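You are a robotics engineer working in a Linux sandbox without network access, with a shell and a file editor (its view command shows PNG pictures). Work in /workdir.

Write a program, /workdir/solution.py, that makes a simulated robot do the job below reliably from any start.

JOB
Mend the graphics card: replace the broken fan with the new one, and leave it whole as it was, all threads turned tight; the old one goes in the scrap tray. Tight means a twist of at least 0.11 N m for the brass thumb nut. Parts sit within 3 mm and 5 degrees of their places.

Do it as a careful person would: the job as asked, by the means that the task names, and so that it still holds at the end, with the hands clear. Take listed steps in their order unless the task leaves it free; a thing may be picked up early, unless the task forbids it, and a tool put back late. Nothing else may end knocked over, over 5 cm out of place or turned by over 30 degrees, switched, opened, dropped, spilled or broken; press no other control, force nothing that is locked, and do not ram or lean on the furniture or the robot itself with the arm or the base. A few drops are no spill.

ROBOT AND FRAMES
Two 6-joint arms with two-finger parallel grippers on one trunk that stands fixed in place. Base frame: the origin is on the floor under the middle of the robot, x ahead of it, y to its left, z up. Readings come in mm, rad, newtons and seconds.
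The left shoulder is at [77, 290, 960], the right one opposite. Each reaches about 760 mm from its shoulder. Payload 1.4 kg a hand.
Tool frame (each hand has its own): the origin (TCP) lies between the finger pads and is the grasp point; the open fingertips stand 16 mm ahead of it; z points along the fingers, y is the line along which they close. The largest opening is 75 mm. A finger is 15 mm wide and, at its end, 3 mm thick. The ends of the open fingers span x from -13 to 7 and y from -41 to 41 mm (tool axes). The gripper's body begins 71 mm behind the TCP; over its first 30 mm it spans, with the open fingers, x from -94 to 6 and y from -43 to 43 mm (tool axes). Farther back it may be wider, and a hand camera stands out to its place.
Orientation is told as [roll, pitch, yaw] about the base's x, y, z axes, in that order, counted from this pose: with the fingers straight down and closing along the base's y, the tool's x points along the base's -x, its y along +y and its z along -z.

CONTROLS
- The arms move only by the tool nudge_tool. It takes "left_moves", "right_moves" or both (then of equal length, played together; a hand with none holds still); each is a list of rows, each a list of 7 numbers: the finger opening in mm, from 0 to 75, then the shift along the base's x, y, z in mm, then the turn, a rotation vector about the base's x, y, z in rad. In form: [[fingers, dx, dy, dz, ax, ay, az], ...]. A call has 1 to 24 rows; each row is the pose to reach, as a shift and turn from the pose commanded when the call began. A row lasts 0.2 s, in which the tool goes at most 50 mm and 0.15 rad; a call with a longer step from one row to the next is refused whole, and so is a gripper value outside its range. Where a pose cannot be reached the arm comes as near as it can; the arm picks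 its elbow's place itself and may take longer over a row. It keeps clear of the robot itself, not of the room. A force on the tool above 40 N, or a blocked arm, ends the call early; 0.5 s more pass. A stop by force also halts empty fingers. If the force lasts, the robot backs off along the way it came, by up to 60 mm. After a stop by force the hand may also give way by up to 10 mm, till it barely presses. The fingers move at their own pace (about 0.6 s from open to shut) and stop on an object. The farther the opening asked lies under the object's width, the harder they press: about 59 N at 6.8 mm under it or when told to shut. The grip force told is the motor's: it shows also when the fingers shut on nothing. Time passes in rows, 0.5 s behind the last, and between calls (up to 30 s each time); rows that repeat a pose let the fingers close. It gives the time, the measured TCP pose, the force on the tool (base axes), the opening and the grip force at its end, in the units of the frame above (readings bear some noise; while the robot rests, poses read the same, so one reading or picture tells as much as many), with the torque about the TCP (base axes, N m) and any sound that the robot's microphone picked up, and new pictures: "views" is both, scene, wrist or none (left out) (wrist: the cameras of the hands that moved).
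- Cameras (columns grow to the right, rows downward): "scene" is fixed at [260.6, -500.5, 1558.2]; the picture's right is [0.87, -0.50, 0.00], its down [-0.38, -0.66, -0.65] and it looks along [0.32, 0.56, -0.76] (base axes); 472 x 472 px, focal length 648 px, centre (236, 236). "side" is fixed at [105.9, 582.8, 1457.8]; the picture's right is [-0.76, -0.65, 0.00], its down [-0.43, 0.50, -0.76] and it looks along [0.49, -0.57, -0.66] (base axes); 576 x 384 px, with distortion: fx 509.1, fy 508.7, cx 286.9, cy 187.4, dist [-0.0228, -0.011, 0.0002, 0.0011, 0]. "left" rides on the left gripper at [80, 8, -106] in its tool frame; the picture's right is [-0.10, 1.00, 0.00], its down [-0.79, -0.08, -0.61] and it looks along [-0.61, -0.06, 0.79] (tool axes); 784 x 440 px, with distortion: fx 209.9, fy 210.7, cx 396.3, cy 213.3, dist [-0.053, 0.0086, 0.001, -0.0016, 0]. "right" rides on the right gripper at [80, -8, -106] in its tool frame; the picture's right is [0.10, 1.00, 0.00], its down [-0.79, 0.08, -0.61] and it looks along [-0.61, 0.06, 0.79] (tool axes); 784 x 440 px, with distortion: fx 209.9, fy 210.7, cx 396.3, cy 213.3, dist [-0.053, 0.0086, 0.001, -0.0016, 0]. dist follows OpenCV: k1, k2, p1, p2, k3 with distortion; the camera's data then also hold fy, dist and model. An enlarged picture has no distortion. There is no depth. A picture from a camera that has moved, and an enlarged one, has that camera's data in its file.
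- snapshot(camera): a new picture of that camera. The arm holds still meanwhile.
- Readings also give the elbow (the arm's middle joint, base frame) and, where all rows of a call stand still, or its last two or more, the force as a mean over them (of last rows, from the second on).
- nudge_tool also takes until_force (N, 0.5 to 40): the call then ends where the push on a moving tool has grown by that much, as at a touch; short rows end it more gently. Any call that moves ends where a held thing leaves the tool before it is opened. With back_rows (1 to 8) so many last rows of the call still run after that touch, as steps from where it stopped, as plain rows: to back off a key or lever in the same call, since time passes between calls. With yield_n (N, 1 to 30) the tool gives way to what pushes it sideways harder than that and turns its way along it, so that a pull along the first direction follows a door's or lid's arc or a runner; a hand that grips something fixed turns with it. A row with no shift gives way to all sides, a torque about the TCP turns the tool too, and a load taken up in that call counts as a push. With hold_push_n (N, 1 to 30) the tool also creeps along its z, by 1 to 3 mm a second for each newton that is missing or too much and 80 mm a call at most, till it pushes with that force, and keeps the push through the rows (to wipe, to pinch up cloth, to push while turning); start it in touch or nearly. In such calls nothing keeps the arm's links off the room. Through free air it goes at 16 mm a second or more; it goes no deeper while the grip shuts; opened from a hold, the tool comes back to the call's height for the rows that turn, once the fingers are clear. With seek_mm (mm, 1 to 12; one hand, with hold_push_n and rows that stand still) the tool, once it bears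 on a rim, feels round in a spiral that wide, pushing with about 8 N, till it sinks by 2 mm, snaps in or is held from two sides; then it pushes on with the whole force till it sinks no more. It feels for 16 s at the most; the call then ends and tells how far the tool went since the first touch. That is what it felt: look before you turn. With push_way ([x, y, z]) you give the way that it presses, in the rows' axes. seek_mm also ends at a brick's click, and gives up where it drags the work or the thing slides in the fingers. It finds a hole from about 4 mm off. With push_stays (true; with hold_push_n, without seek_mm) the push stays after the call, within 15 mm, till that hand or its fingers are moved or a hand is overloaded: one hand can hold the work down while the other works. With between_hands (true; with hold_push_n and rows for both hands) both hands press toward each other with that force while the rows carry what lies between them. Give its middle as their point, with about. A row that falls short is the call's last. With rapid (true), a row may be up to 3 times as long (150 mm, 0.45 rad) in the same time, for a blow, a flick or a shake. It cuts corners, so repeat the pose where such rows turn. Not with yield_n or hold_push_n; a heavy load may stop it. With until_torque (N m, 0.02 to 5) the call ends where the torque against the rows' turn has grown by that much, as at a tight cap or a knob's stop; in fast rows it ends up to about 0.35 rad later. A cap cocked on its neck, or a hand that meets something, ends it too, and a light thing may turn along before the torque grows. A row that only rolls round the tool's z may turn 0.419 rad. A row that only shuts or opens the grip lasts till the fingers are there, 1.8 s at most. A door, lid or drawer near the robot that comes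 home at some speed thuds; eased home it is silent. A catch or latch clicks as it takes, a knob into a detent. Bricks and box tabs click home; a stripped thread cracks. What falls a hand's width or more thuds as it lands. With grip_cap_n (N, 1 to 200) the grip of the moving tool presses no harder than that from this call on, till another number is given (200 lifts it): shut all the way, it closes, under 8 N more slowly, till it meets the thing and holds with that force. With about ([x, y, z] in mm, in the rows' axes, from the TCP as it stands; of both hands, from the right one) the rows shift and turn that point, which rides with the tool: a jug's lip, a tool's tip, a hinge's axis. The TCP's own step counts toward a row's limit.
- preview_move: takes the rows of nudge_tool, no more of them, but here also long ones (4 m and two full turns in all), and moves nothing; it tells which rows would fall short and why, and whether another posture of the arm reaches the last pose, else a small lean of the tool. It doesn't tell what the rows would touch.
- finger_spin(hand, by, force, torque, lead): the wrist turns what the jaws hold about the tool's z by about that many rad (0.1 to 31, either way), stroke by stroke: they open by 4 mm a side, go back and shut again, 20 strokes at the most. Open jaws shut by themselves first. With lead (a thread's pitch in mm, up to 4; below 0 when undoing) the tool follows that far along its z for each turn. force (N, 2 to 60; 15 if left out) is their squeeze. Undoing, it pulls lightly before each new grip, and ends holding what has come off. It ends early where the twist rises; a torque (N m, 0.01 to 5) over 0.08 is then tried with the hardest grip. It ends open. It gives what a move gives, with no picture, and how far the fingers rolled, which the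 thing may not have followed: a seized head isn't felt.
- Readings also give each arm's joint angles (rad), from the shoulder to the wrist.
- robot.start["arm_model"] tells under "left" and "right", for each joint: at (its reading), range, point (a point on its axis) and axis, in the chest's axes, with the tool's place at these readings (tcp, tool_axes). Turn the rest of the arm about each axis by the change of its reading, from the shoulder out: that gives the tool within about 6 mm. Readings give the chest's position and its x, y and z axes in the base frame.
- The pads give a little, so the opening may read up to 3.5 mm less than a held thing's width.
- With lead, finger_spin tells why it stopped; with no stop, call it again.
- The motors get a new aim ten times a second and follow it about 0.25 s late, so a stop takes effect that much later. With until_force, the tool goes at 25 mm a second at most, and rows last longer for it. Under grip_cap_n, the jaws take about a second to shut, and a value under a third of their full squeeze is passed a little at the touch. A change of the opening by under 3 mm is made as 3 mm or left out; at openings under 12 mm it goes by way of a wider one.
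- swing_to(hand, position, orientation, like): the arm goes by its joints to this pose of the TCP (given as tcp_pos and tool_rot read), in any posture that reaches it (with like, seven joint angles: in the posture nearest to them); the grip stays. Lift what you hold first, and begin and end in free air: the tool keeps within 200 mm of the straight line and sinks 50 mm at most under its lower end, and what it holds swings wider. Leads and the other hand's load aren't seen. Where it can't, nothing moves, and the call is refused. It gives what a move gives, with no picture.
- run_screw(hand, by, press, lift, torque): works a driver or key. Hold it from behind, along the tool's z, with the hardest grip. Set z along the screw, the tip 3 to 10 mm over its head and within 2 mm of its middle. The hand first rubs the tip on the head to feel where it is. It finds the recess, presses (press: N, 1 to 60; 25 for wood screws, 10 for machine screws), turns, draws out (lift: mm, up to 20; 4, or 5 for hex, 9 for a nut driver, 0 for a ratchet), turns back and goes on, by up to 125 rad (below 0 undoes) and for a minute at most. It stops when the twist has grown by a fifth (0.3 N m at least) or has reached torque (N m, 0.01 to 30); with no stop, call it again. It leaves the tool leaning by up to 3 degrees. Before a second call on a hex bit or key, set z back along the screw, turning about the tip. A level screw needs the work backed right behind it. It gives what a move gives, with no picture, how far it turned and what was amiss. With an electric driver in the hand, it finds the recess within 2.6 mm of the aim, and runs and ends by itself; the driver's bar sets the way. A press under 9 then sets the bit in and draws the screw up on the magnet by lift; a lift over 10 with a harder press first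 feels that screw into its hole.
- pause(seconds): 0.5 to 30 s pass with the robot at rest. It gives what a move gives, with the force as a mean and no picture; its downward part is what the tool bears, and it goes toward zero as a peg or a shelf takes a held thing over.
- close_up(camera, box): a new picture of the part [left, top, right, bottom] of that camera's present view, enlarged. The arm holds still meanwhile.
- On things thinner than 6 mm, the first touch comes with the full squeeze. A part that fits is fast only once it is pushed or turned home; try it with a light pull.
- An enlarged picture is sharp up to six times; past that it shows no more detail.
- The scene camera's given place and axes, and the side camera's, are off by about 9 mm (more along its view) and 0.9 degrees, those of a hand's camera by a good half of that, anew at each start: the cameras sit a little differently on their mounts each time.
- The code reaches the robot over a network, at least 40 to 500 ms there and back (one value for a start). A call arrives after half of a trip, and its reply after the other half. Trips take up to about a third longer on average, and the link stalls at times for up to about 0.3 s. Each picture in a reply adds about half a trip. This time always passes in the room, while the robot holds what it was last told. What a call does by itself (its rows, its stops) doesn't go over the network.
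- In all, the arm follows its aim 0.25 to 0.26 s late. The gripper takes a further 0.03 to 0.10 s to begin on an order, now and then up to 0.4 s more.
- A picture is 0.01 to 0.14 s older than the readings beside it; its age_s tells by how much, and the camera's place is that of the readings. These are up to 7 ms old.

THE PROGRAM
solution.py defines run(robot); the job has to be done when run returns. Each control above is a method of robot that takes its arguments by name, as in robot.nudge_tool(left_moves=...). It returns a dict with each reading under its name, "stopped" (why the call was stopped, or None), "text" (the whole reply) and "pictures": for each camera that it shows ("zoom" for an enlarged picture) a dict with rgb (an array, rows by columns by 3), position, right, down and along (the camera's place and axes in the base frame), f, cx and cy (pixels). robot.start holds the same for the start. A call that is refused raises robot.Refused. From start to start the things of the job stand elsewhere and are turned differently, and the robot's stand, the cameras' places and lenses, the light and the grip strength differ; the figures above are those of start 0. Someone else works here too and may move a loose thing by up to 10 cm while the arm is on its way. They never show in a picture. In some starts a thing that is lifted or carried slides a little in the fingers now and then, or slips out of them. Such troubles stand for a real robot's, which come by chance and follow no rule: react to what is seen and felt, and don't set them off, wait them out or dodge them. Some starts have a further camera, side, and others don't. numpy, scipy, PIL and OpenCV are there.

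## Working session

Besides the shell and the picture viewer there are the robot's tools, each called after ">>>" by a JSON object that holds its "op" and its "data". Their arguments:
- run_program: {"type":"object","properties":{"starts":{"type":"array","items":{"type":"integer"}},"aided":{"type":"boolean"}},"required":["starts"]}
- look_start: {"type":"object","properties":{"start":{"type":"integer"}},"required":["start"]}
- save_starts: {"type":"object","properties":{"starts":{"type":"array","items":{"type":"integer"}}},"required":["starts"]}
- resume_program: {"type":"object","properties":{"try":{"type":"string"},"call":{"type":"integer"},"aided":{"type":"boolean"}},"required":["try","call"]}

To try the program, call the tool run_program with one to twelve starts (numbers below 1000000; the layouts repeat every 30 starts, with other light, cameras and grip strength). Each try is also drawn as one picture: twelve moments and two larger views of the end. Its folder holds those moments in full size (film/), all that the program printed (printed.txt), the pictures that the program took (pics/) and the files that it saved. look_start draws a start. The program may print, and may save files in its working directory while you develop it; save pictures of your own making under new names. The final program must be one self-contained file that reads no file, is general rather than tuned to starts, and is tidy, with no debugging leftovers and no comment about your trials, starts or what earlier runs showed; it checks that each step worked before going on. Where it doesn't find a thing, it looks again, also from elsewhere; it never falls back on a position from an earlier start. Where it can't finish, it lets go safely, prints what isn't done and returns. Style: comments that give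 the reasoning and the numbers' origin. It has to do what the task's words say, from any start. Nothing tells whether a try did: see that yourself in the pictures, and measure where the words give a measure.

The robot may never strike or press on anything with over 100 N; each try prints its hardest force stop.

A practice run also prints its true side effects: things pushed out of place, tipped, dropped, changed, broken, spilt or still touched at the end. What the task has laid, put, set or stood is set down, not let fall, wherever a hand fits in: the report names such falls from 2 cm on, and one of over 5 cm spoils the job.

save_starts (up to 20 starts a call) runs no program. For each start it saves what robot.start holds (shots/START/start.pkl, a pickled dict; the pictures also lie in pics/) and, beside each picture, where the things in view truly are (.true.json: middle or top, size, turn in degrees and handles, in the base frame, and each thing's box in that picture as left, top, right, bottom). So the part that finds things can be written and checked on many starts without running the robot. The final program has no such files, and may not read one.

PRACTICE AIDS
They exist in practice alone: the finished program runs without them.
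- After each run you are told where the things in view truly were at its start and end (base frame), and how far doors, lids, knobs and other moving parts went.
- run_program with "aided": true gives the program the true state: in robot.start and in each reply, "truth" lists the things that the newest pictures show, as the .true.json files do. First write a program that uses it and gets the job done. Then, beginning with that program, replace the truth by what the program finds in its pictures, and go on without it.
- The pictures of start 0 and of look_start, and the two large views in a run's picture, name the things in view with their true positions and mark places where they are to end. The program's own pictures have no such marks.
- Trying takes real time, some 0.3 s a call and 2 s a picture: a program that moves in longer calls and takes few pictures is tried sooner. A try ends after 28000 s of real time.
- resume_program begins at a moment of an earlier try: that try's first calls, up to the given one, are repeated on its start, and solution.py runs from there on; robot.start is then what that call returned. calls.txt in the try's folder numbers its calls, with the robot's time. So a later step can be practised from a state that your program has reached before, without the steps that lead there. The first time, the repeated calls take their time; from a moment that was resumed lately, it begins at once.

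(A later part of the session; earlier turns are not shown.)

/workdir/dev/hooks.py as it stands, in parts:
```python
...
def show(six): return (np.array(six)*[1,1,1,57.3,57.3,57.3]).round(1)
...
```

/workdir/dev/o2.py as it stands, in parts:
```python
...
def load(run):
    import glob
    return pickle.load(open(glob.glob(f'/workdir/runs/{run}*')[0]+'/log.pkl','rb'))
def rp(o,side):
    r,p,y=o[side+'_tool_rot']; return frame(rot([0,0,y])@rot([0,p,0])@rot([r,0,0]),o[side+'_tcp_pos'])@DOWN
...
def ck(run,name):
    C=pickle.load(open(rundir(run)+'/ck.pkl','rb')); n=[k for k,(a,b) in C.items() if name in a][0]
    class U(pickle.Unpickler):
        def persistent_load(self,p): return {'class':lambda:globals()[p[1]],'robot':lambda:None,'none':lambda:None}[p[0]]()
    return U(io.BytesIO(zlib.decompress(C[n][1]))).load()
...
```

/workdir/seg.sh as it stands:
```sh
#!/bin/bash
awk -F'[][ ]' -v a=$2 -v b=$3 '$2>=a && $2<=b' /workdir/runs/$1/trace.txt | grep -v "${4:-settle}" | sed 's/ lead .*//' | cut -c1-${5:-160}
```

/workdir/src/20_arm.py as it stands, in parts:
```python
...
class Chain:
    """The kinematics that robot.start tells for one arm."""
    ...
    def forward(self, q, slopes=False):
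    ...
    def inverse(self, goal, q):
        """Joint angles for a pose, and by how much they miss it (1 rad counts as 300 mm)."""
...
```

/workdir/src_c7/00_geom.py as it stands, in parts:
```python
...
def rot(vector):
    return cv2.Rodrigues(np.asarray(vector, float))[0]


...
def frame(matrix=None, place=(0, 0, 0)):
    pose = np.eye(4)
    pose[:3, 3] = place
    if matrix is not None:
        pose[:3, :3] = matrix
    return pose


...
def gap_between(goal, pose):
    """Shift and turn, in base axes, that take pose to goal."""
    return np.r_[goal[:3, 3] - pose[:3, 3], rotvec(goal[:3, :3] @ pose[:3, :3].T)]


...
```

```bash
cd /workdir; cat dev/o2.py | head -60; cat st.py; python3 st.py 029
```

```text
import pickle,sys,glob,time,numpy as np
exec(''.join(open(f).read() for f in sorted(glob.glob('/workdir/src/*.py'))))
np.set_printoptions(suppress=True,linewidth=190,precision=2)
def load(run):
    import glob
    return pickle.load(open(glob.glob(f'/workdir/runs/{run}*')[0]+'/log.pkl','rb'))
def rp(o,side):
    r,p,y=o[side+'_tool_rot']; return frame(rot([0,0,y])@rot([0,p,0])@rot([r,0,0]),o[side+'_tcp_pos'])@DOWN
def exact(L,side='left'):
    st=L[0][2]; ch=Chain(st['arm_model'][side],st['chest position']); C=rp(st,side); out=[]
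    rq=lambda o:ch.inverse(rp(o,side),np.array(o[side+'_joint angles'])[Chain.JOINTS])[0]
    q=rq(st); c=q
    for i,(n,k,o) in enumerate(L):
        if n!='nudge_tool' or side+'_moves' not in k: continue
        r=k[side+'_moves'][-1]; C=frame(rot(r[4:])@C[:3,:3],C[:3,3]+r[1:4]); q1=rq(o)
        if o['stopped']: C=rp(o,side)
        c1=ch.inverse(C,q1)[0]; out.append(dict(i=i,n=len(k[side+'_moves']),q0=q,q1=q1,c0=c,c1=c1,o=o,k=k)); q,c=q1,c1
    return ch,out
from PIL import Image, ImageDraw
def view(L,i,hide=True):
    n,k,o=L[i]; v=View(list(o['pictures'].values())[0]); v.pose=k['pose']
    if hide: v=v.without(np.max([v.area(apply(inv(k['X']),o)) for o in finger_outlines(k['gap'])],0))
    v.k=k; v.truth=o.get('truth'); return v
def ortho(v,T,z,ur,vr,s=6,grid=10,gain=1.5):
    """T: thing->camera"""
    u,w=np.meshgrid(np.arange(ur[0],ur[1],1/s),np.arange(vr[1],vr[0],-1/s))
    P=apply(T,np.stack([u,w,0*u+z],-1)); im=cv2.remap(v.rgb,v.project(P).astype(np.float32),None,cv2.INTER_CUBIC)
    im=Image.fromarray((255*np.clip(im/255*gain,0,1)**.8).astype(np.uint8)); d=ImageDraw.Draw(im)
    for x in range(int(np.ceil(ur[0]/grid))*grid,ur[1],grid):
        d.text(((x-ur[0])*s-6,0),str(x),fill=(255,255,0))
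        for y in range(int(np.ceil(vr[0]/grid))*grid,vr[1],grid):
            px,py=(x-ur[0])*s,(vr[1]-y)*s; d.line([px-2,py,px+2,py],fill=(255,0,255)); d.line([px,py-2,px,py+2],fill=(255,0,255))
    for y in range(int(np.ceil(vr[0]/grid))*grid,vr[1],grid): d.text((0,(vr[1]-y)*s-5),str(y),fill=(255,255,0))
    return im
def overlay(v,fits,gain=1.4,scale=1):
    im=Image.fromarray((255*np.clip(v.rgb/255*gain,0,1)**.8).astype(np.uint8))
    if scale!=1: im=im.resize((int(im.width*scale),int(im.height*scale)),Image.LANCZOS)
    d=ImageDraw.Draw(im)
    for f in fits:
        sp=(v.project(apply(f.pose,f.edges.points))+.5)*scale-.5
        for p,a,s in zip(sp,f.agreed,f.shown):
            if s: d.ellipse([p[0]-1,p[1]-1,p[0]+1,p[1]+1],fill=(0,255,0) if a else (255,0,0))
    return im
def sheet(ims,cols,out='/workdir/m.png',scale=1):
    if scale!=1: ims=[i.resize((int(i.width*scale),int(i.height*scale)),Image.LANCZOS) for i in ims]
    w=max(i.width for i in ims);h=max(i.height for i in ims); S=Image.new('RGB',(w*cols,h*-(-len(ims)//cols)))
    for k,i in enumerate(ims): S.paste(i,((k%cols)*w,(k//cols)*h))
    S.save(out)
def show(six): return (np.array(six)*[1,1,1,57.3,57.3,57.3]).round(2)
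from scipy.optimize import least_squares
def bundle(views,poses,model,p,free,reaches=(5,3,2,2),fixpose=False,spread=(20,20,20,.1,.1,.1)):
    """model(p,eye,k)->Edges ; point count must not depend on p"""
    p=dict(p)
    for reach in reaches:
        data=[]
        for k,(v,T) in enumerate(zip(views,poses)):
            eye=inv(T)[:3,3]; n,f,g,s=match_edges(v,model(p,eye,k).moved(T),reach); data.append((eye,n,f,g))
        def res(x):
            q=dict(p); q.update({a:p[a]+x[i] for i,a in enumerate(free)}); r=[x[:len(free)]*.02]
            for k,(v,T,(eye,n,f,g)) in enumerate(zip(views,poses,data)):
import sys,re,glob
for r in sorted(glob.glob(f'/workdir/runs/{sys.argv[1]}*')):
    L=open(r+'/trace.txt').read().split('\n'); print('==',r.split('/')[-1]); tw=[]; last=None; dip=None; looks=0
    for l in L:
        if 'CHECKPOINT' in l or 'TROUBLE' in l or 'rise pred' in l:
            if tw: print('     Tz',' '.join(tw),'| Fz',fz); tw=[]
            if 'TROUBLE' in l: print(l[:130])
        if 'turned [-0.15' in l:
            m=re.search(r'roll (\S+) F \[.*, (\S+)\] T \[.*, (\S+)\]',l); tw.append(m[3][1:] if m[3][0]=='0' else m[3]); fz=m[2]+' roll '+m[1]
        m=re.search(r'\[(\d+) .*on card (.*?) \[(.*?)\]',l)
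        if m:
            v=[float(x) for x in m[3].split()]; looks+=1
            if dip: print(f'   {m[1]} {m[2][-6:]} looks {looks} pre',last[:3],'dip',dip,'post',v[:3],'IN' if v[2]<(6.4 if m[2][-3:] in('end','ket') else 1.7) else 'miss'); dip=None; looks=0
            last=v
        m=re.search(r'dip \[(.*?)\]',l)
        if m: dip=[float(x) for x in m[1].split()][:3]
        if 'shroud seat' in l or 'lifts_off False' in l: print(l[:80])
== 029_start15
   253 ew fan looks 4 pre [1.4, 0.6, 10.8] dip [-2.3, 1.3, -5.0] post [-0.4, 0.2, 1.6] IN
   298 shroud looks 11 pre [-0.8, -0.4, 11.6] dip [-2.2, 1.2, -6.8] post [-0.4, -0.2, 0.3] IN
[302 646.0]   shroud seat [-0.3  0.1  0.   0.   0.   0.1]
   339 's end looks 12 pre [1.3, 0.6, 10.8] dip [-0.4, 0.5, -3.9] post [0.1, -0.2, 4.8] IN
     Tz .05 .1 .09 .05 .08 .07 .07 .13 .11 .14 .18 | Fz 2.5 roll -1.95
     Tz .22 .33 | Fz 4.0 roll 1.73
   465 racket looks 8 pre [1.2, 0.6, 10.9] dip [-1.8, 0.2, -6.9] post [0.6, -0.7, 4.6] IN
     Tz .06 .11 .04 .09 .06 .08 .08 .1 .07 .09 .15 .17 .31 .3 | Fz 2.1 roll -0.63
== 029_start17
   256 ew fan looks 9 pre [-0.7, 1.0, 10.1] dip [-2.5, -0.0, -5.9] post [0.5, 0.1, 0.5] IN
   292 shroud looks 9 pre [-0.3, 1.5, 13.2] dip [-1.4, -1.0, -3.0] post [1.0, 0.8, 11.2] miss
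   304 shroud looks 4 pre [-0.1, 1.3, 12.6] dip [-0.6, -1.9, -1.2] post [1.7, 1.9, 11.3] miss
   313 shroud looks 3 pre [0.1, 1.3, 13.7] dip [-1.7, -0.2, -5.3] post [0.0, -0.1, 0.6] IN
[317 651.9]   shroud seat [ 0.7  0.2 -0.   0.  -0.   0.3]
   355 's end looks 9 pre [0.3, 1.3, 10.7] dip [-2.2, 0.6, -5.5] post [-0.0, -0.1, 5.1] IN
     Tz .07 .09 .07 .07 .07 .06 .04 | Fz 3.0 roll -1.86
     Tz .06 .08 .1 .11 .17 .18 .28 .33 | Fz 5.1 roll 0.83
   461 racket looks 7 pre [-0.6, 1.3, 10.5] dip [-2.3, -0.4, -5.3] post [-0.1, -0.4, 3.8] IN
     Tz .08 .06 .05 .08 .06 .06 .07 .04 .09 .07 .06 .15 .19 .27 .33 | Fz 1.7 roll -1.82
== 029_start23
   280 ew fan looks 10 pre [-0.2, 0.0, 9.3] dip [-3.1, 2.1, -8.1] post [-0.3, -0.3, 1.1] IN
   312 shroud looks 6 pre [0.1, 0.1, 11.7] dip [-2.3, 1.4, -4.9] post [0.7, -0.6, 0.5] IN
[316 642.6]   shroud seat [-0.4 -0.2  0.   0.  -0.  -0.1]
   345 's end looks 7 pre [1.0, 1.3, 11.7] dip [-0.2, 0.1, -3.9] post [0.2, 0.3, 4.5] IN
     Tz .08 .08 .07 .09 .1 .11 .09 .1 .12 .12 | Fz 3.1 roll -1.86
     Tz .08 .14 .2 .21 .27 .38 | Fz 4.3 roll 1.19
   460 racket looks 8 pre [-0.4, 1.4, 10.6] dip [-2.1, 0.5, -5.1] post [-0.4, -0.2, 3.2] IN
     Tz .04 .06 .1 .08 .11 .04 .09 .07 .07 .1 .11 .14 .17 .24 .37 | Fz 2.6 roll -1.25
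== 029_start37
   264 ew fan looks 8 pre [0.1, 0.6, 10.5] dip [-0.9, 0.7, -5.1] post [0.4, 0.7, -0.0] IN
   286 shroud looks 5 pre [0.6, 1.6, 13.3] dip [-1.7, 1.1, -5.3] post [0.7, 0.0, -0.2] IN
[290 559.3]   shroud seat [ 0.6  0.3 -0.   0.  -0.  -0.3]
   316 's end looks 7 pre [0.4, 1.2, 9.3] dip [0.2, 0.0, -4.9] post [0.0, 0.1, 4.6] IN
     Tz .09 .1 .1 .09 .07 .07 .08 .08 .08 .12 | Fz 2.3 roll -2.0
     Tz .13 .15 .22 .27 .25 | Fz 4.3 roll 1.29
   428 racket looks 7 pre [-0.1, 0.4, 9.3] dip [-0.3, 0.0, -4.6] post [-0.4, 0.1, 4.1] IN
     Tz .08 .07 .05 .1 .07 .09 .1 .08 .08 .11 .12 .13 .22 .26 .31 | Fz 3.0 roll -1.51
== 029_start45
[234 515.9] TROUBLE the new fan is not where it was
   279 ew fan looks 6 pre [1.1, 0.8, 10.1] dip [-1.9, 1.2, -5.4] post [-0.3, -0.7, 0.8] IN
   304 shroud looks 5 pre [0.6, 0.9, 11.8] dip [-2.5, 1.4, -6.4] post [0.0, 0.2, 0.5] IN
[308 632.3]   shroud seat [-0.   0.2  0.   0.  -0.  -0.2]
   339 's end looks 9 pre [1.4, 1.1, 10.9] dip [-1.8, 1.1, -6.9] post [0.1, -0.1, 4.6] IN
     Tz .06 .09 .06 .09 .06 .12 .09 .08 .05 .11 .13 .08 .21 .28 | Fz 2.2 roll -1.9
     Tz .33 .33 | Fz 5.4 roll 1.75
   453 racket looks 8 pre [0.8, 1.1, 10.3] dip [-2.3, 0.5, -5.9] post [-0.0, -0.2, 4.4] IN
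     Tz .06 .06 .07 .09 .14 .1 .09 .07 .08 .07 .09 .12 .19 .26 .32 | Fz 4.5 roll -0.76
== 029_start5
[32 53.3] TROUBLE the left arm stopped: stopped in row 24 (left hand): the held thing left the tool; the commanded pose is now the
   307 ew fan looks 5 pre [-0.6, -1.2, 10.9] dip [-2.6, 0.8, -6.1] post [0.0, 0.3, 1.0] IN
   354 shroud looks 6 pre [-0.4, -1.5, 13.5] dip [-0.0, -0.3, -1.9] post [-0.7, -1.6, 11.7] miss
   365 shroud looks 4 pre [-0.7, -1.2, 12.9] dip [-2.2, 0.6, -6.2] post [-0.0, -0.3, 0.9] IN
[369 699.1]   shroud seat [-0.1 -0.3  0.  -0.  -0.  -0.1]
   398 's end looks 7 pre [-0.2, -1.1, 11.4] dip [-1.3, 0.1, -6.2] post [0.3, 0.0, 4.7] IN
     Tz .05 .09 .08 .08 .07 .07 .12 .09 .08 .12 .09 .11 .17 .2 .31 | Fz 2.8 roll -1.4
   512 racket looks 13 pre [-0.3, -0.9, 10.1] dip [-1.6, 0.8, -4.4] post [-0.3, -1.1, 4.3] IN
     Tz .11 .08 .09 .08 .05 .09 .08 .04 .04 .12 | Fz 1.9 roll -1.99
     Tz .09 .14 .18 .25 .3 | Fz 4.8 roll 1.31
[619 1147.3] TROUBLE the left arm stopped: stopped in row 19 (left hand): the held thing left the tool; the commanded pose is now 
== 029_start53
[43 56.8] TROUBLE the right arm stopped: stopped in row 11 (right hand): the held thing left the tool; the commanded pose is now t
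   480 ew fan looks 10 pre [6.1, 0.1, 9.3] dip [-1.0, -1.2, -1.1] post [-1.5, -0.9, 7.2] miss
   509 ew fan looks 9 pre [-1.3, 0.7, 9.0] dip [-0.0, 1.6, -3.5] post [-0.0, -0.8, 6.9] miss
   518 ew fan looks 3 pre [-0.4, 1.7, 9.8] dip [-2.5, 1.6, -4.2] post [-1.7, -0.9, 7.0] miss
   527 ew fan looks 3 pre [1.5, 1.3, 10.8] dip [-2.6, 0.6, -4.8] post [1.9, -0.3, 8.3] miss
   555 ew fan looks 9 pre [-1.5, 4.3, 10.7] dip [-2.3, -0.2, -3.4] post [2.6, -2.1, 7.9] miss
   583 ew fan looks 9 pre [5.1, -0.6, 7.6] dip [-1.8, -0.4, -9.2] post [0.0, 0.4, 1.4] IN
   641 shroud looks 11 pre [-0.3, 1.5, 12.6] dip [-0.6, 0.0, -2.4] post [-0.5, 1.7, 11.7] miss
   668 shroud looks 9 pre [0.0, 1.2, 13.0] dip [-0.0, -0.0, -2.0] post [-0.0, 1.7, 11.7] miss
   682 shroud looks 5 pre [0.8, 1.1, 12.1] dip [-0.4, 0.1, -2.4] post [0.7, 1.6, 11.7] miss
   711 shroud looks 9 pre [-1.0, 1.5, 12.1] dip [-0.8, -0.8, -3.0] post [0.0, 1.7, 11.6] miss
   740 shroud looks 9 pre [0.4, -0.5, 11.3] dip [-1.0, -0.8, -8.1] post [0.9, 0.2, 1.3] IN
[744 936.4]   shroud seat [ 0.9 -0.   0.   0.  -0.   0.5]
   811 's end looks 13 pre [2.2, 1.8, 12.1] dip [1.5, -1.9, -7.7] post [4.3, 7.9, 0.5] IN
   842 's end looks 10 pre [-2.8, -4.5, 8.4] dip [0.1, -1.4, -10.8] post [6.1, 6.8, 0.7] IN
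   873 's end looks 10 pre [-0.1, 2.3, 11.6] dip [-0.4, -0.1, -3.1] post [0.2, -1.6, 8.3] miss
   904 's end looks 10 pre [4.3, 3.1, 8.6] dip [-1.2, -0.7, -7.6] post [2.8, 5.0, 8.4] miss
   935 's end looks 10 pre [1.0, 1.8, 10.9] dip [0.2, -1.7, -4.6] post [3.4, 4.0, 8.6] miss
   966 's end looks 10 pre [0.9, -1.0, 7.7] dip [0.1, 0.4, -6.1] post [-0.3, 1.4, 8.1] miss
[969 1128.9] TROUBLE the thumb nut at the card's end does not go onto its pins
   1035 's end looks 13 pre [1.4, 0.8, 8.4] dip [-0.4, -0.7, -4.6] post [0.0, 2.0, 8.3] miss
   1066 's end looks 10 pre [-0.3, 0.5, 9.4] dip [-0.0, -1.0, -6.0] post [1.5, -0.1, 5.0] IN
     Tz .1 .11 .12 .1 .07 .06 .06 .09 .09 | Fz 5.8 roll -1.95
     Tz .05 .07 .1 .19 .11 .14 .1 .14 .12 .13 .12 .14 .18 .18 .18 .17 .18 .15 .2 .13 .15 .11 .16 .16 | Fz 2.9 roll -1.06
[1220 1455.6] TROUBLE the thumb nut at the card's end bears only 0.07 N m
[1221 1459.2] TROUBLE the left arm cannot reach [385.  41. 842.]
[1222 1462.5] TROUBLE the left arm cannot reach [384.  40. 842.]
[1223 1465.7] TROUBLE the left arm cannot reach [383.  38. 864.]
[1224 1467.3] TROUBLE the left arm cannot reach [383.  37. 864.]
[1225 1468.7] TROUBLE the left arm cannot reach [384.  36. 867.]
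[1226 1470.1] TROUBLE the left arm cannot reach [384.  35. 868.]
== 029_start65
[282 648.2] TROUBLE the new fan has moved
   342 ew fan looks 5 pre [0.3, 1.7, 10.9] dip [-2.6, 0.4, -5.3] post [-0.3, 0.2, 0.4] IN
   398 shroud looks 5 pre [0.0, 0.7, 12.1] dip [-2.6, 0.2, -4.9] post [0.6, -0.6, 0.4] IN
[402 885.4]   shroud seat [0.7 0.6 0.  0.  0.  0.1]
   444 's end looks 9 pre [0.1, 1.2, 10.4] dip [-1.5, 0.4, -6.3] post [0.1, 0.1, 4.7] IN
     Tz .07 .06 .07 .07 .07 .08 .11 .06 .08 | Fz 2.2 roll -1.9
     Tz .11 .1 .16 .19 .25 .24 .3 | Fz 4.0 roll 1.04
   543 racket looks 8 pre [-0.4, 1.0, 11.1] dip [-3.0, -0.6, -5.1] post [-0.3, -0.2, 4.6] IN
     Tz .07 .06 .1 .11 .06 .08 .05 .08 .04 .1 .11 .15 .15 .21 .25 .29 | Fz 3.5 roll -1.68
== 029_start7
   290 ew fan looks 10 pre [0.8, 2.3, 11.0] dip [-2.9, 2.1, -3.4] post [-0.4, -0.4, 0.2] IN
   319 shroud looks 8 pre [0.1, 0.3, 11.9] dip [-1.9, 1.2, -5.6] post [0.1, -0.7, 0.6] IN
[323 722.9]   shroud seat [-0.2 -0.3  0.   0.   0.   0.4]
   367 's end looks 13 pre [1.1, 2.2, 11.5] dip [-2.3, 1.5, -3.8] post [-2.0, -2.6, 7.4] miss
     Tz .05 .09 .07 .09 .04 .09 .09 .1 .07 | Fz 4.4 roll -1.92
     Tz .09 .11 .11 .19 .26 .31 | Fz 5.5 roll 1.19
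[446 989.6] TROUBLE the thumb nut by the bracket has moved
[447 994.9] TROUBLE the thumb nut by the bracket is out of reach
[448 1001.9] TROUBLE the thumb nut by the bracket is out of reach
[449 1008.9] TROUBLE the thumb nut by the bracket is out of reach
[450 1016.0] TROUBLE the thumb nut by the bracket is out of reach
[451 1023.1] TROUBLE the thumb nut by the bracket is out of reach
[452 1030.2] TROUBLE the thumb nut by the bracket is out of reach
[453 1037.3] TROUBLE the thumb nut by the bracket is out of reach
== 029_start75
   258 ew fan looks 5 pre [0.7, -0.0, 9.7] dip [-1.0, 0.3, -7.9] post [0.1, 0.2, 0.7] IN
   282 shroud looks 6 pre [1.4, 1.1, 13.0] dip [-2.2, 1.1, -6.3] post [-0.7, -0.1, 1.4] IN
[286 651.9]   shroud seat [0.  0.2 0.  0.  0.  0.3]
   319 's end looks 10 pre [0.9, 0.1, 9.8] dip [-1.8, 0.8, -4.8] post [0.3, -0.1, 5.5] IN
     Tz .1 .08 .06 .06 .09 .07 .09 .08 .06 .08 .11 .16 .21 .26 .28 | Fz 2.7 roll -1.76
   425 racket looks 7 pre [1.0, 0.8, 9.7] dip [-1.6, 0.0, -5.5] post [0.6, -0.7, 4.3] IN
     Tz .06 .09 .09 .07 .05 .07 .09 .1 .1 .14 .14 .18 .26 .2 .27 .33 | Fz 4.1 roll -0.53
== 029_start77
   257 ew fan looks 5 pre [-1.0, 1.5, 11.2] dip [-2.5, -0.2, -5.8] post [-0.1, -0.1, 1.3] IN
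   287 shroud looks 7 pre [-0.8, 1.7, 12.9] dip [-1.1, -0.4, -1.2] post [-0.5, 1.3, 11.5] miss
   296 shroud looks 3 pre [-0.3, 1.3, 13.7] dip [-0.9, -0.1, -2.2] post [-0.2, 1.0, 11.6] miss
   311 shroud looks 5 pre [0.4, 1.4, 13.3] dip [-2.9, -0.3, -5.7] post [-0.1, 0.0, 0.9] IN
[315 562.1]   shroud seat [-0.9  0.2 -0.   0.  -0.   0.1]
   345 's end looks 9 pre [-0.3, 0.5, 9.1] dip [-0.8, 0.3, -4.6] post [-0.3, -0.1, 4.6] IN
     Tz .06 .03 .06 .1 .08 .08 .08 .08 | Fz 2.5 roll -1.99
     Tz .05 .07 .09 .12 .17 .2 .21 .28 .37 | Fz 3.0 roll 0.74
   465 racket looks 12 pre [-0.5, 1.6, 11.4] dip [-2.6, -0.4, -7.0] post [-0.4, -0.4, 3.7] IN
     Tz .04 .07 .07 .08 .08 .07 .07 .08 .05 .09 .1 .15 .17 .18 .29 .27 | Fz 2.4 roll -1.85
== 029_start83
   244 ew fan looks 4 pre [0.8, 0.9, 8.9] dip [-1.9, 0.7, -5.6] post [-0.5, -0.6, 1.7] miss
   256 ew fan looks 4 pre [-0.1, 0.6, 9.3] dip [-1.9, 1.2, -5.8] post [-0.9, -0.2, 1.5] IN
   293 shroud looks 10 pre [0.5, 0.7, 13.5] dip [-2.3, 1.5, -5.7] post [0.1, -0.3, 0.5] IN
[297 595.2]   shroud seat [-0.3  0.1  0.   0.   0.   0.3]
[305 604.8] TROUBLE the thumb nut at the card's end is not where it was
   333 's end looks 7 pre [0.4, 1.3, 9.9] dip [-1.5, 1.0, -5.7] post [0.3, -0.0, 4.3] IN
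     Tz .09 .06 .12 .08 .13 .12 .07 .08 .1 .06 .1 | Fz 2.2 roll -1.98
     Tz .11 .1 .25 .32 | Fz 4.1 roll 1.45
   449 racket looks 13 pre [-0.3, 0.7, 10.4] dip [-2.2, 0.4, -6.0] post [-0.2, -0.9, 4.2] IN
     Tz .08 .09 .09 .11 .08 .08 .12 .08 .13 .1 .13 .15 .17 .26 .37 | Fz 2.7 roll -1.32
```

```bash
cd /workdir; cat > /tmp/a.py <<'P'
exec(open('dev/o2.py').read())
import glob
def ex2(L,side='left'):
    st=pickle.load(open('shots/0/start.pkl','rb'))
    return None
for run in sorted(glob.glob('runs/029*'))+sorted(glob.glob('runs/027*')):
    L=load(run[5:]+'')if False else pickle.load(open(run+'/log.pkl','rb'))
    if 'arm_model' not in L[0][2]:
        st=pickle.load(open(f"shots/{int(run.split('start')[1])%30}/start.pkl",'rb'))
    ch=Chain(st['arm_model']['left'],st['chest position'])
    rq=lambda o:ch.inverse(rp(o,'left'),np.array(o['left_joint angles'])[Chain.JOINTS])[0]
    print(run, L[0][2].keys() if 0 else '')
    break
print([k for k in L[0][2]]); print(L[0][1].keys()); print(L[0][2]['text'][:1500])
P
python3 /tmp/a.py; ls runs/029_start53; head -5 runs/029_start53/calls.txt | cut -c1-300
```

```text
runs/029_start15 
['stopped', 'text', 'time_s', 'left_tcp_pos', 'left_tool_rot', 'left_contact_force', 'left_mean force', 'left_wrist_torque', 'left_finger_gap', 'left_grip_force', 'left_joint angles', 'left_elbow', 'right_tcp_pos', 'right_tool_rot', 'right_contact_force', 'right_mean force', 'right_wrist_torque', 'right_finger_gap', 'right_grip_force', 'right_joint angles', 'right_elbow', "left joints allow a turn about the tool's z of", 'chest position', 'chest axes', 'truth', 'pictures']
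dict_keys(['left_moves', 'rapid', 'real'])
time_s: 3.5
left_tcp_pos: [271.1, 363.2, 945.4]
left_tool_rot: [0.0, 0.015, -0.298]
left_contact_force: [-0.9, -2.0, 1.0]
left_mean force: [-0.55, -0.75, 1.6]
left_wrist_torque: [-0.03, 0.07, 0.09]
left_finger_gap: 74.9
left_grip_force: 0.1
left_joint angles: [-0.19, -0.03, 0.0, 1.995, 1.19, 1.578, -0.489]
left_elbow: [72.2, 302.0, 1224.0]
right_tcp_pos: [317.8, -93.6, 958.4]
right_tool_rot: [0.007, 0.005, 0.016]
right_contact_force: [0.4, -0.2, 0.1]
right_mean force: [-0.15, -0.16, -0.01]
right_wrist_torque: [0.01, 0.01, 0.02]
right_finger_gap: 74.9
right_grip_force: 0.0
right_joint angles: [0.597, 0.365, 0.0, 1.478, 1.299, 1.562, 0.583]
right_elbow: [153.9, -236.2, 1207.1]
left joints allow a turn about the tool's z of: [1.571, -2.793]
chest position: [0.0, -0.1, 960.1]
chest axes: [[1.0, 0.0, 0.0], [0.0, 1.0, 0.0], [0.0, 0.0, 1.0]]
calls.txt
ck.pkl
film
film.png
log.pkl
pics
printed.txt
solution.py
trace.txt
1 2.8 s nudge_tool
2 6.8 s nudge_tool
3 6.9 s close_up
4 7.1 s close_up
5 10.6 s nudge_tool
```

```bash
cd /workdir; sed -n 60,200p dev/o2.py | grep -n -A14 "def ck"; cat > /tmp/a.py <<'P'
exec(open('dev/o2.py').read())
import glob
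def steps(run):
    L=load(run); CK=pickle.load(open(glob.glob(f'runs/{run}*')[0]+'/ck.pkl','rb'))
    n=[k for k,v in CK.items() if v[0].startswith('take off the thumb nut at')][0]
    J=ck(run,'take off the thumb nut at'); a=J.left; ch=a.chain
    rq=lambda o:ch.inverse(rp(o,'left'),np.array(o['left_joint angles'])[Chain.JOINTS])[0]
    q=a.q; c=a.q+a.lead; C=ch.forward(c); out=[]
    for i in range(n,len(L)):
        nme,k,o=L[i]
        if nme!='nudge_tool' or 'left_moves' not in k: continue
        r=k['left_moves'][-1]; C=frame(rot(r[4:])@C[:3,:3],C[:3,3]+r[1:4]); q1=rq(o)
        if o['stopped']: C=rp(o,'left')
        c1=ch.inverse(C,q1)[0]; out.append(dict(i=i+1,n=len(k['left_moves']),q0=q,q1=q1,c0=c,c1=c1,o=o,k=k)); q,c=q1,c1
    return a,out
if __name__=='__main__':
  a,out=steps('029_start53')
  for s in out[:40]:
    print(s['i'],s['n'],'dc',np.degrees(s['c1']-s['c0']),'dq',np.degrees(s['q1']-s['q0']),'lead',np.degrees(s['c1']-s['q1']),s['o']['time_s'])
P
python3 /tmp/a.py
```

```text
63:def ck(run,name):
64-    C=pickle.load(open(rundir(run)+'/ck.pkl','rb')); n=[k for k,(a,b) in C.items() if name in a][0]
65-    class U(pickle.Unpickler):
66-        def persistent_load(self,p): return {'class':lambda:globals()[p[1]],'robot':lambda:None,'none':lambda:None}[p[0]]()
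67-    return U(io.BytesIO(zlib.decompress(C[n][1]))).load()
68-def groundmap(J,extra=()):
69-    g=J.ground; im=np.zeros(g.mat.shape+(3,),np.uint8); im[...,0]=g.mat*100; im[...,1]=g.open*100; im[...,2]=(g.room>25)*200
70-    for t in J.lying(): im[t.distance(g.GRID)==0]=255
71-    for p in extra: im[g.cells(p)]=(255,0,0)
72-    return Image.fromarray(im[::-1,::-1]).resize((1000,640),0)
76 24 dc [  10.08    4.55  -14.76    7.87    0.17 -106.35] dq [  10.78    9.25  -17.62   10.9     1.91 -103.22] lead [-0.09 -3.57  1.85 -1.92  0.15 -2.93] 120.0
77 17 dc [  3.23  -8.2   23.79 -13.36  -1.07 -84.15] dq [  4.29 -12.58  26.2  -16.33   0.81 -85.02] lead [-1.15  0.82 -0.57  1.05 -1.73 -2.06] 123.9
79 8 dc [-0.18  2.72  2.19 -4.88 -0.51  0.35] dq [ 0.02  2.78  2.19 -5.16 -0.12  0.08] lead [-1.36  0.76 -0.57  1.34 -2.11 -1.79] 126.3
80 1 dc [-0.97 -0.96 -1.83  2.64 -1.32 -0.59] dq [-0.69 -0.02 -0.4   0.55 -1.3  -0.16] lead [-1.64 -0.18 -2.01  3.42 -2.13 -2.22] 127.1
81 1 dc [-0.32 -1.85  1.86  0.76  2.15 -1.1 ] dq [-0.41 -0.13 -0.01  1.24  0.34 -1.05] lead [-1.55 -1.91 -0.14  2.95 -0.32 -2.27] 127.8
82 1 dc [ 1.6   1.71 -1.66  0.67 -0.82  3.27] dq [ 0.39  0.09 -0.15  0.99  0.3   1.3 ] lead [-0.34 -0.29 -1.65  2.63 -1.44 -0.3 ] 128.6
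83 1 dc [ 0.39 -1.58  1.5  -4.65 -0.57 -1.57] dq [ 0.53 -0.12  0.24 -2.46 -0.05  0.22] lead [-0.48 -1.75 -0.39  0.44 -1.95 -2.09] 129.4
84 1 dc [-0.88  1.55 -1.51  2.29 -0.77 -1.19] dq [-0.3   0.11 -0.03 -0.18 -0.27 -0.8 ] lead [-1.05 -0.31 -1.87  2.91 -2.45 -2.48] 130.2
85 1 dc [-0.59 -1.73  1.72  1.15 -0.5  -0.87] dq [-0.32 -0.49  0.61  0.75 -0.73 -1.26] lead [-1.32 -1.55 -0.76  3.31 -2.22 -2.09] 130.9
86 1 dc [ 1.37  1.36 -0.88  0.6   3.92  3.88] dq [ 0.5   0.06 -0.1   1.2   1.53  2.  ] lead [-0.45 -0.25 -1.54  2.7   0.17 -0.21] 131.7
87 1 dc [-0.8   0.06 -0.94 -3.76 -2.07 -1.89] dq [-0.2  -0.   -0.8  -1.7   0.26  0.08] lead [-1.05 -0.19 -1.68  0.64 -2.15 -2.18] 132.6
88 1 dc [-0.58 -1.29  1.53  1.21 -1.61 -1.56] dq [-0.27 -0.04  0.48 -0.4  -1.59 -1.21] lead [-1.36 -1.44 -0.63  2.24 -2.17 -2.53] 133.3
89 1 dc [-0.31  1.25 -0.81  1.84  2.19 -0.36] dq [-0.35 -0.03  0.23  1.64  0.62 -0.89] lead [-1.32 -0.17 -1.66  2.45 -0.6  -2.01] 134.1
90 3 dc [ 1.37 -0.02  1.51 -2.45  0.62  2.03] dq [ 0.76  0.06  0.44 -2.18  0.95  0.8 ] lead [-0.71 -0.25 -0.59  2.18 -0.93 -0.78] 135.9
91 7 dc [ -0.34  10.7  -14.72   5.18   1.65  52.65] dq [  0.05   9.5  -16.49   9.69   2.36  51.85] lead [-1.1   0.95  1.17 -2.33 -1.64  0.02] 137.9
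92 18 dc [-11.41 -11.21  15.28  -7.52  -6.84 166.04] dq [-13.4   -9.84  17.83 -11.5   -9.05 164.98] lead [ 0.89 -0.42 -1.37  1.65  0.57  1.08] 142.1
93 22 dc [  11.47   -2.45   -2.33    5.21    5.39 -218.74] dq [  13.69   -1.3    -2.67    5.14    7.65 -215.03] lead [-1.33 -1.57 -1.03  1.72 -1.68 -2.63] 147.3
95 5 dc [-0.01  4.16  0.07 -3.18 -1.36  0.03] dq [-0.01  1.8   0.16 -2.64 -0.91 -0.38] lead [-1.33  0.78 -1.12  1.18 -2.13 -2.22] 149.0
96 1 dc [-1.05 -2.65  0.97  1.65 -1.57 -1.55] dq [-1.07 -0.18  0.96  0.05 -1.44 -1.37] lead [-1.31 -1.69 -1.1   2.78 -2.26 -2.4 ] 149.8
97 1 dc [ 1.36  1.5  -1.55  2.26  2.28 -0.26] dq [ 0.7   0.03 -0.69  2.17  0.71 -0.35] lead [-0.65 -0.23 -1.97  2.88 -0.69 -2.31] 150.5
98 1 dc [-0.67  0.03 -0.83 -2.88 -0.68  3.43] dq [-0.28  0.   -0.68 -0.94  0.16  1.41] lead [-1.04 -0.2  -2.12  0.94 -1.54 -0.29] 151.3
99 1 dc [-0.4  -1.29  1.97  0.79 -0.95 -1.46] dq [-0.07 -0.07  0.64 -0.27 -0.54  0.36] lead [-1.37 -1.42 -0.79  2.   -1.95 -2.11] 152.3
100 1 dc [-0.34  1.23 -0.73  1.16 -0.4  -1.48] dq [-0.2   0.06 -0.    0.98 -0.23 -0.87] lead [-1.51 -0.26 -1.52  2.18 -2.12 -2.71] 153.1
101 1 dc [ 1.56  0.06 -0.7  -2.18  3.12 -0.13] dq [ 0.63  0.03 -0.42 -0.7   1.55 -0.25] lead [-0.58 -0.22 -1.8   0.7  -0.55 -2.6 ] 153.9
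102 1 dc [-0.75 -1.39  1.65  0.52 -1.75 -0.39] dq [-0.08 -0.05  0.67 -0.48 -0.1  -0.58] lead [-1.25 -1.56 -0.82  1.7  -2.2  -2.4 ] 154.6
103 1 dc [-0.65  1.37 -1.05  1.41 -1.52  3.59] dq [-0.51  0.05 -0.21  0.94 -1.66  1.69] lead [-1.39 -0.24 -1.66  2.17 -2.06 -0.5 ] 155.4
104 1 dc [ 1.44  0.05 -0.82  0.39  3.37 -1.24] dq [ 0.42  0.01 -0.46  0.48  1.59  0.25] lead [-0.37 -0.2  -2.02  2.09 -0.28 -1.99] 156.2
105 1 dc [-0.62 -1.4   1.87 -3.21 -1.88 -1.81] dq [-0.06 -0.08  0.32 -1.94  0.1  -1.19] lead [-0.93 -1.52 -0.47  0.83 -2.25 -2.6 ] 156.9
106 3 dc [ 0.98  1.33  0.32 -0.83  2.27  2.62] dq [ 0.51  0.13  0.51 -0.92  1.12  0.95] lead [-0.46 -0.32 -0.66  0.92 -1.1  -0.93] 158.7
107 21 dc [-11.81  -1.38   1.43  -0.77  -4.91 217.78] dq [-12.9   -1.12   2.27  -2.37  -7.1  216.31] lead [ 0.64 -0.58 -1.5   2.52  1.08  0.54] 163.5
108 22 dc [  10.93   -1.92   -2.48    4.85    4.06 -219.11] dq [  12.76   -0.73   -3.4     6.48    6.45 -216.09] lead [-1.19 -1.77 -0.58  0.89 -1.3  -2.48] 168.7
110 1 dc [-0.9   1.57 -1.84  2.01 -2.19 -1.7 ] dq [-0.79 -0.03  0.29 -0.05 -1.27 -1.53] lead [-1.3  -0.16 -2.72  2.95 -2.22 -2.65] 169.7
111 1 dc [ 1.35 -0.03 -1.89  1.97 -0.64  2.67] dq [ 0.55  0.06 -2.45  2.22 -0.7   0.58] lead [-0.5  -0.26 -2.15  2.7  -2.16 -0.56] 170.4
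112 7 dc [-0.43  3.14  4.47 -6.71  1.35 -1.  ] dq [-0.1   2.02  2.93 -4.99  0.12  0.3 ] lead [-0.83  0.86 -0.61  0.98 -0.94 -1.86] 172.4
113 1 dc [ 0.88 -1.06 -1.66  2.06  2.03 -0.52] dq [ 0.6   0.02 -0.28  0.72  1.67  0.02] lead [-0.55 -0.22 -1.99  2.33 -0.59 -2.39] 173.2
114 1 dc [-1.12 -1.83  1.84 -2.33 -1.95 -1.16] dq [-0.37 -0.15  0.31 -0.89 -0.42 -0.95] lead [-1.29 -1.9  -0.46  0.89 -2.12 -2.61] 174.0
115 1 dc [-0.73  1.7  -1.72  2.19 -1.5   2.63] dq [-0.8   0.03 -0.24  0.73 -1.61  0.54] lead [-1.22 -0.23 -1.93  2.35 -2.01 -0.52] 174.8
116 1 dc [ 1.27  0.03 -1.22  1.51  2.03 -0.82] dq [ 0.46  0.05 -1.59  1.6   0.7   0.26] lead [-0.41 -0.25 -1.56  2.26 -0.68 -1.6 ] 175.6
117 1 dc [ 0.46  0.05  2.32 -2.26 -0.35 -0.89] dq [ 0.5   0.01  0.92 -0.66  0.09 -0.08] lead [-0.45 -0.21 -0.16  0.66 -1.13 -2.41] 176.4
118 1 dc [-0.92 -1.48  0.01 -1.39 -0.72 -1.02] dq [-0.34 -0.11  0.34 -1.72  0.   -1.39] lead [-1.03 -1.58 -0.49  0.99 -1.85 -2.04] 177.3
```

```bash
cd /workdir; ./seg.sh 029_start53 1195 1240 xx 200 | tail -24; cat > /tmp/b.py <<'P'
exec(open('/tmp/a.py').read().split("if __name__")[0])
L=load('029_start53')
for i in range(1218,len(L)): print(i+1,L[i][0],L[i][2].get('left_joint angles'),L[i][2].get('left_tcp_pos'))
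J=ck('029_start53','bring the card'); a=J.left
print('lead before stop',np.degrees(a.lead), show(gap_between(a.chain.forward(a.q+a.lead),a.chain.forward(a.q))))
print(np.degrees(ck('029_start53','screw on the thumb nut at').left.errors[:6]))
print(L[41][2]['text'][:300]); print(L[42][0],L[42][2]['text'][:400])
for i in (20,21,22,41,42,43,66): print(i+1,L[i][0],list(L[i][1])[:1],L[i][2].get('left_tcp_pos'),L[i][2].get('left_tool_rot'))
P
python3 /tmp/b.py
```

```text
[1206 1436.4]    turned [-0.15 10.  ] rise 0.0 roll 0.79 F [-5.4, 3.6, 6.7] T [0.33, 0.16, 0.13] gap 14.4
[1207 1437.8]    turned [-0.15 10.  ] rise 0.0 roll 0.67 F [-5.7, 5.4, 4.7] T [0.24, 0.12, 0.12] gap 14.4
[1208 1439.2]    turned [-0.15 10.  ] rise 0.0 roll 0.55 F [-3.7, 4.1, 5.7] T [0.26, 0.11, 0.14] gap 14.4
[1209 1440.6]    turned [-0.15 10.  ] rise 0.0 roll 0.41 F [-5.8, 6.7, 6.4] T [-0.05, -0.12, 0.18] gap 14.4
[1210 1441.9]    turned [-0.15 10.  ] rise 0.0 roll 0.28 F [-6.3, 6.6, 6.8] T [0.02, 0.11, 0.18] gap 14.4
[1211 1443.3]    turned [-0.15 10.  ] rise 0.0 roll 0.15 F [-7.5, 8.0, 6.1] T [-0.15, -0.06, 0.18] gap 14.4
[1212 1444.7]    turned [-0.15 10.  ] rise 0.0 roll 0.02 F [-0.6, 2.7, 7.2] T [-0.25, 0.01, 0.17] gap 14.4
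[1213 1446.0]    turned [-0.15 10.  ] rise 0.0 roll -0.11 F [-6.8, 7.4, 2.3] T [-0.18, -0.05, 0.18] gap 14.4
[1214 1447.4]    turned [-0.15 10.  ] rise 0.0 roll -0.25 F [7.0, -4.7, 2.9] T [-0.25, 0.13, 0.15] gap 14.4
[1215 1448.8]    turned [-0.15 10.  ] rise 0.0 roll -0.38 F [9.8, -6.6, 3.4] T [-0.24, 0.2, 0.2] gap 14.4
[1216 1450.2]    turned [-0.15 10.  ] rise 0.0 roll -0.52 F [9.7, -6.0, 3.6] T [-0.19, 0.32, 0.13] gap 14.4
[1217 1451.5]    turned [-0.15 10.  ] rise 0.0 roll -0.66 F [8.7, -7.3, 1.9] T [-0.18, 0.35, 0.15] gap 14.4
[1218 1452.9]    turned [-0.15 10.  ] rise 0.0 roll -0.79 F [7.7, -8.5, 3.0] T [-0.21, 0.35, 0.11] gap 14.4
[1219 1454.3]    turned [-0.15 10.  ] rise 0.0 roll -0.92 F [4.2, -5.5, 1.7] T [-0.14, 0.41, 0.16] gap 14.4
[1220 1455.6]    turned [-0.15 10.  ] rise 0.0 roll -1.06 F [5.6, -6.7, 2.9] T [-0.04, 0.46, 0.16] gap 14.4
[1220 1455.6] TROUBLE the thumb nut at the card's end bears only 0.07 N m
[1221 1459.2] TROUBLE the left arm cannot reach [385.  41. 842.]
[1222 1462.5] TROUBLE the left arm cannot reach [384.  40. 842.]
[1223 1465.7] TROUBLE the left arm cannot reach [383.  38. 864.]
[1224 1467.3] TROUBLE the left arm cannot reach [383.  37. 864.]
[1225 1468.7] TROUBLE the left arm cannot reach [384.  36. 867.]
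[1226 1470.1] TROUBLE the left arm cannot reach [384.  35. 868.]
[1229 1478.0]    travelled left [270. 360. 950.] miss [ 2.5  0.9  5.3  0.3 -1.4 -0.6]
[1230 1479.9]    travelled right [ 270. -360.  950.] miss [ 0.4 -0.1 -0.4  0.2 -0.5  0.1]
1219 nudge_tool [0.855, 1.098, 0.0, 1.011, 1.208, 1.813, -0.731] [389.7, 24.9, 786.5]
1220 nudge_tool [0.89, 1.049, 0.0, 1.115, 1.129, 1.855, -0.843] [386.9, 20.7, 786.9]
1221 nudge_tool [0.894, 1.028, 0.0, 1.07, 1.218, 1.864, -0.824] [384.6, 22.5, 809.6]
1222 nudge_tool [0.894, 1.019, 0.0, 0.99, 1.328, 1.862, -0.81] [383.1, 22.7, 834.3]
1223 nudge_tool [0.894, 1.019, 0.0, 0.89, 1.445, 1.864, -0.794] [382.8, 22.6, 861.1]
1224 nudge_tool [0.895, 1.019, 0.0, 0.885, 1.445, 1.862, -0.78] [382.7, 21.8, 861.7]
1225 nudge_tool [0.895, 1.023, 0.0, 0.866, 1.456, 1.862, -0.77] [383.3, 20.2, 864.2]
1226 nudge_tool [0.895, 1.028, 0.0, 0.852, 1.463, 1.862, -0.754] [383.6, 19.3, 865.6]
1227 nudge_tool [0.895, 1.031, 0.0, 0.833, 1.47, 1.862, -0.74] [384.5, 17.4, 868.0]
1228 nudge_tool [-0.168, -0.037, 0.0, 2.005, 1.148, 1.56, -0.485] [280.0, 356.4, 942.7]
1229 nudge_tool [-0.169, -0.037, 0.0, 2.005, 1.148, 1.557, -0.485] [280.2, 355.9, 942.5]
1230 nudge_tool [-0.169, -0.037, 0.0, 2.007, 1.148, 1.557, -0.485] [280.1, 356.0, 942.5]
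lead before stop [-0.61  0.47 -1.07  0.63  0.37  0.49] [1.34 3.48 2.9  0.35 0.09 1.12]
[-0.96  0.13  0.1   2.68  0.85  0.7 ]
time_s: 56.0
left_tcp_pos: [280.2, 360.1, 953.7]
left_tool_rot: [0.019, -0.053, -0.311]
left_contact_force: [-0.8, 0.0, 0.4]
left_mean force: [1.18, -0.01, -1.38]
left_wrist_torque: [0.0, -0.01, -0.01]
left_finger_gap: 75.1
left_grip_force: 0.1
left_joint angles: [-0.182, -0.068, 0.0, 1.988, 1.166, 
swing_to time_s: 56.8
left_tcp_pos: [280.2, 360.1, 953.7]
left_tool_rot: [0.019, -0.053, -0.311]
left_contact_force: [-0.1, 0.0, -0.6]
left_wrist_torque: [0.03, 0.0, -0.01]
left_finger_gap: 75.1
left_grip_force: 0.1
left_joint angles: [-0.182, -0.068, 0.0, 1.988, 1.166, 1.564, -0.49]
left_elbow: [62.2, 300.0, 1223.1]
right_tcp_pos: [538.7, 61.0, 799.4]
right_tool_rot: [-0.058, -0.672, 1.438]
right_contact_
21 snapshot ['camera'] None None
22 nudge_tool ['left_moves'] [278.6, 359.9, 952.2] [0.016, -0.046, -0.31]
23 nudge_tool ['right_moves'] [279.1, 359.9, 952.6] [0.016, -0.047, -0.311]
42 nudge_tool ['right_moves'] [280.2, 360.1, 953.7] [0.019, -0.053, -0.311]
43 swing_to ['hand'] [280.2, 360.1, 953.7] [0.019, -0.053, -0.311]
44 nudge_tool ['right_moves'] [280.2, 360.1, 953.7] [0.019, -0.053, -0.311]
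67 nudge_tool ['right_moves'] [280.1, 360.3, 953.8] [0.019, -0.053, -0.311]
```

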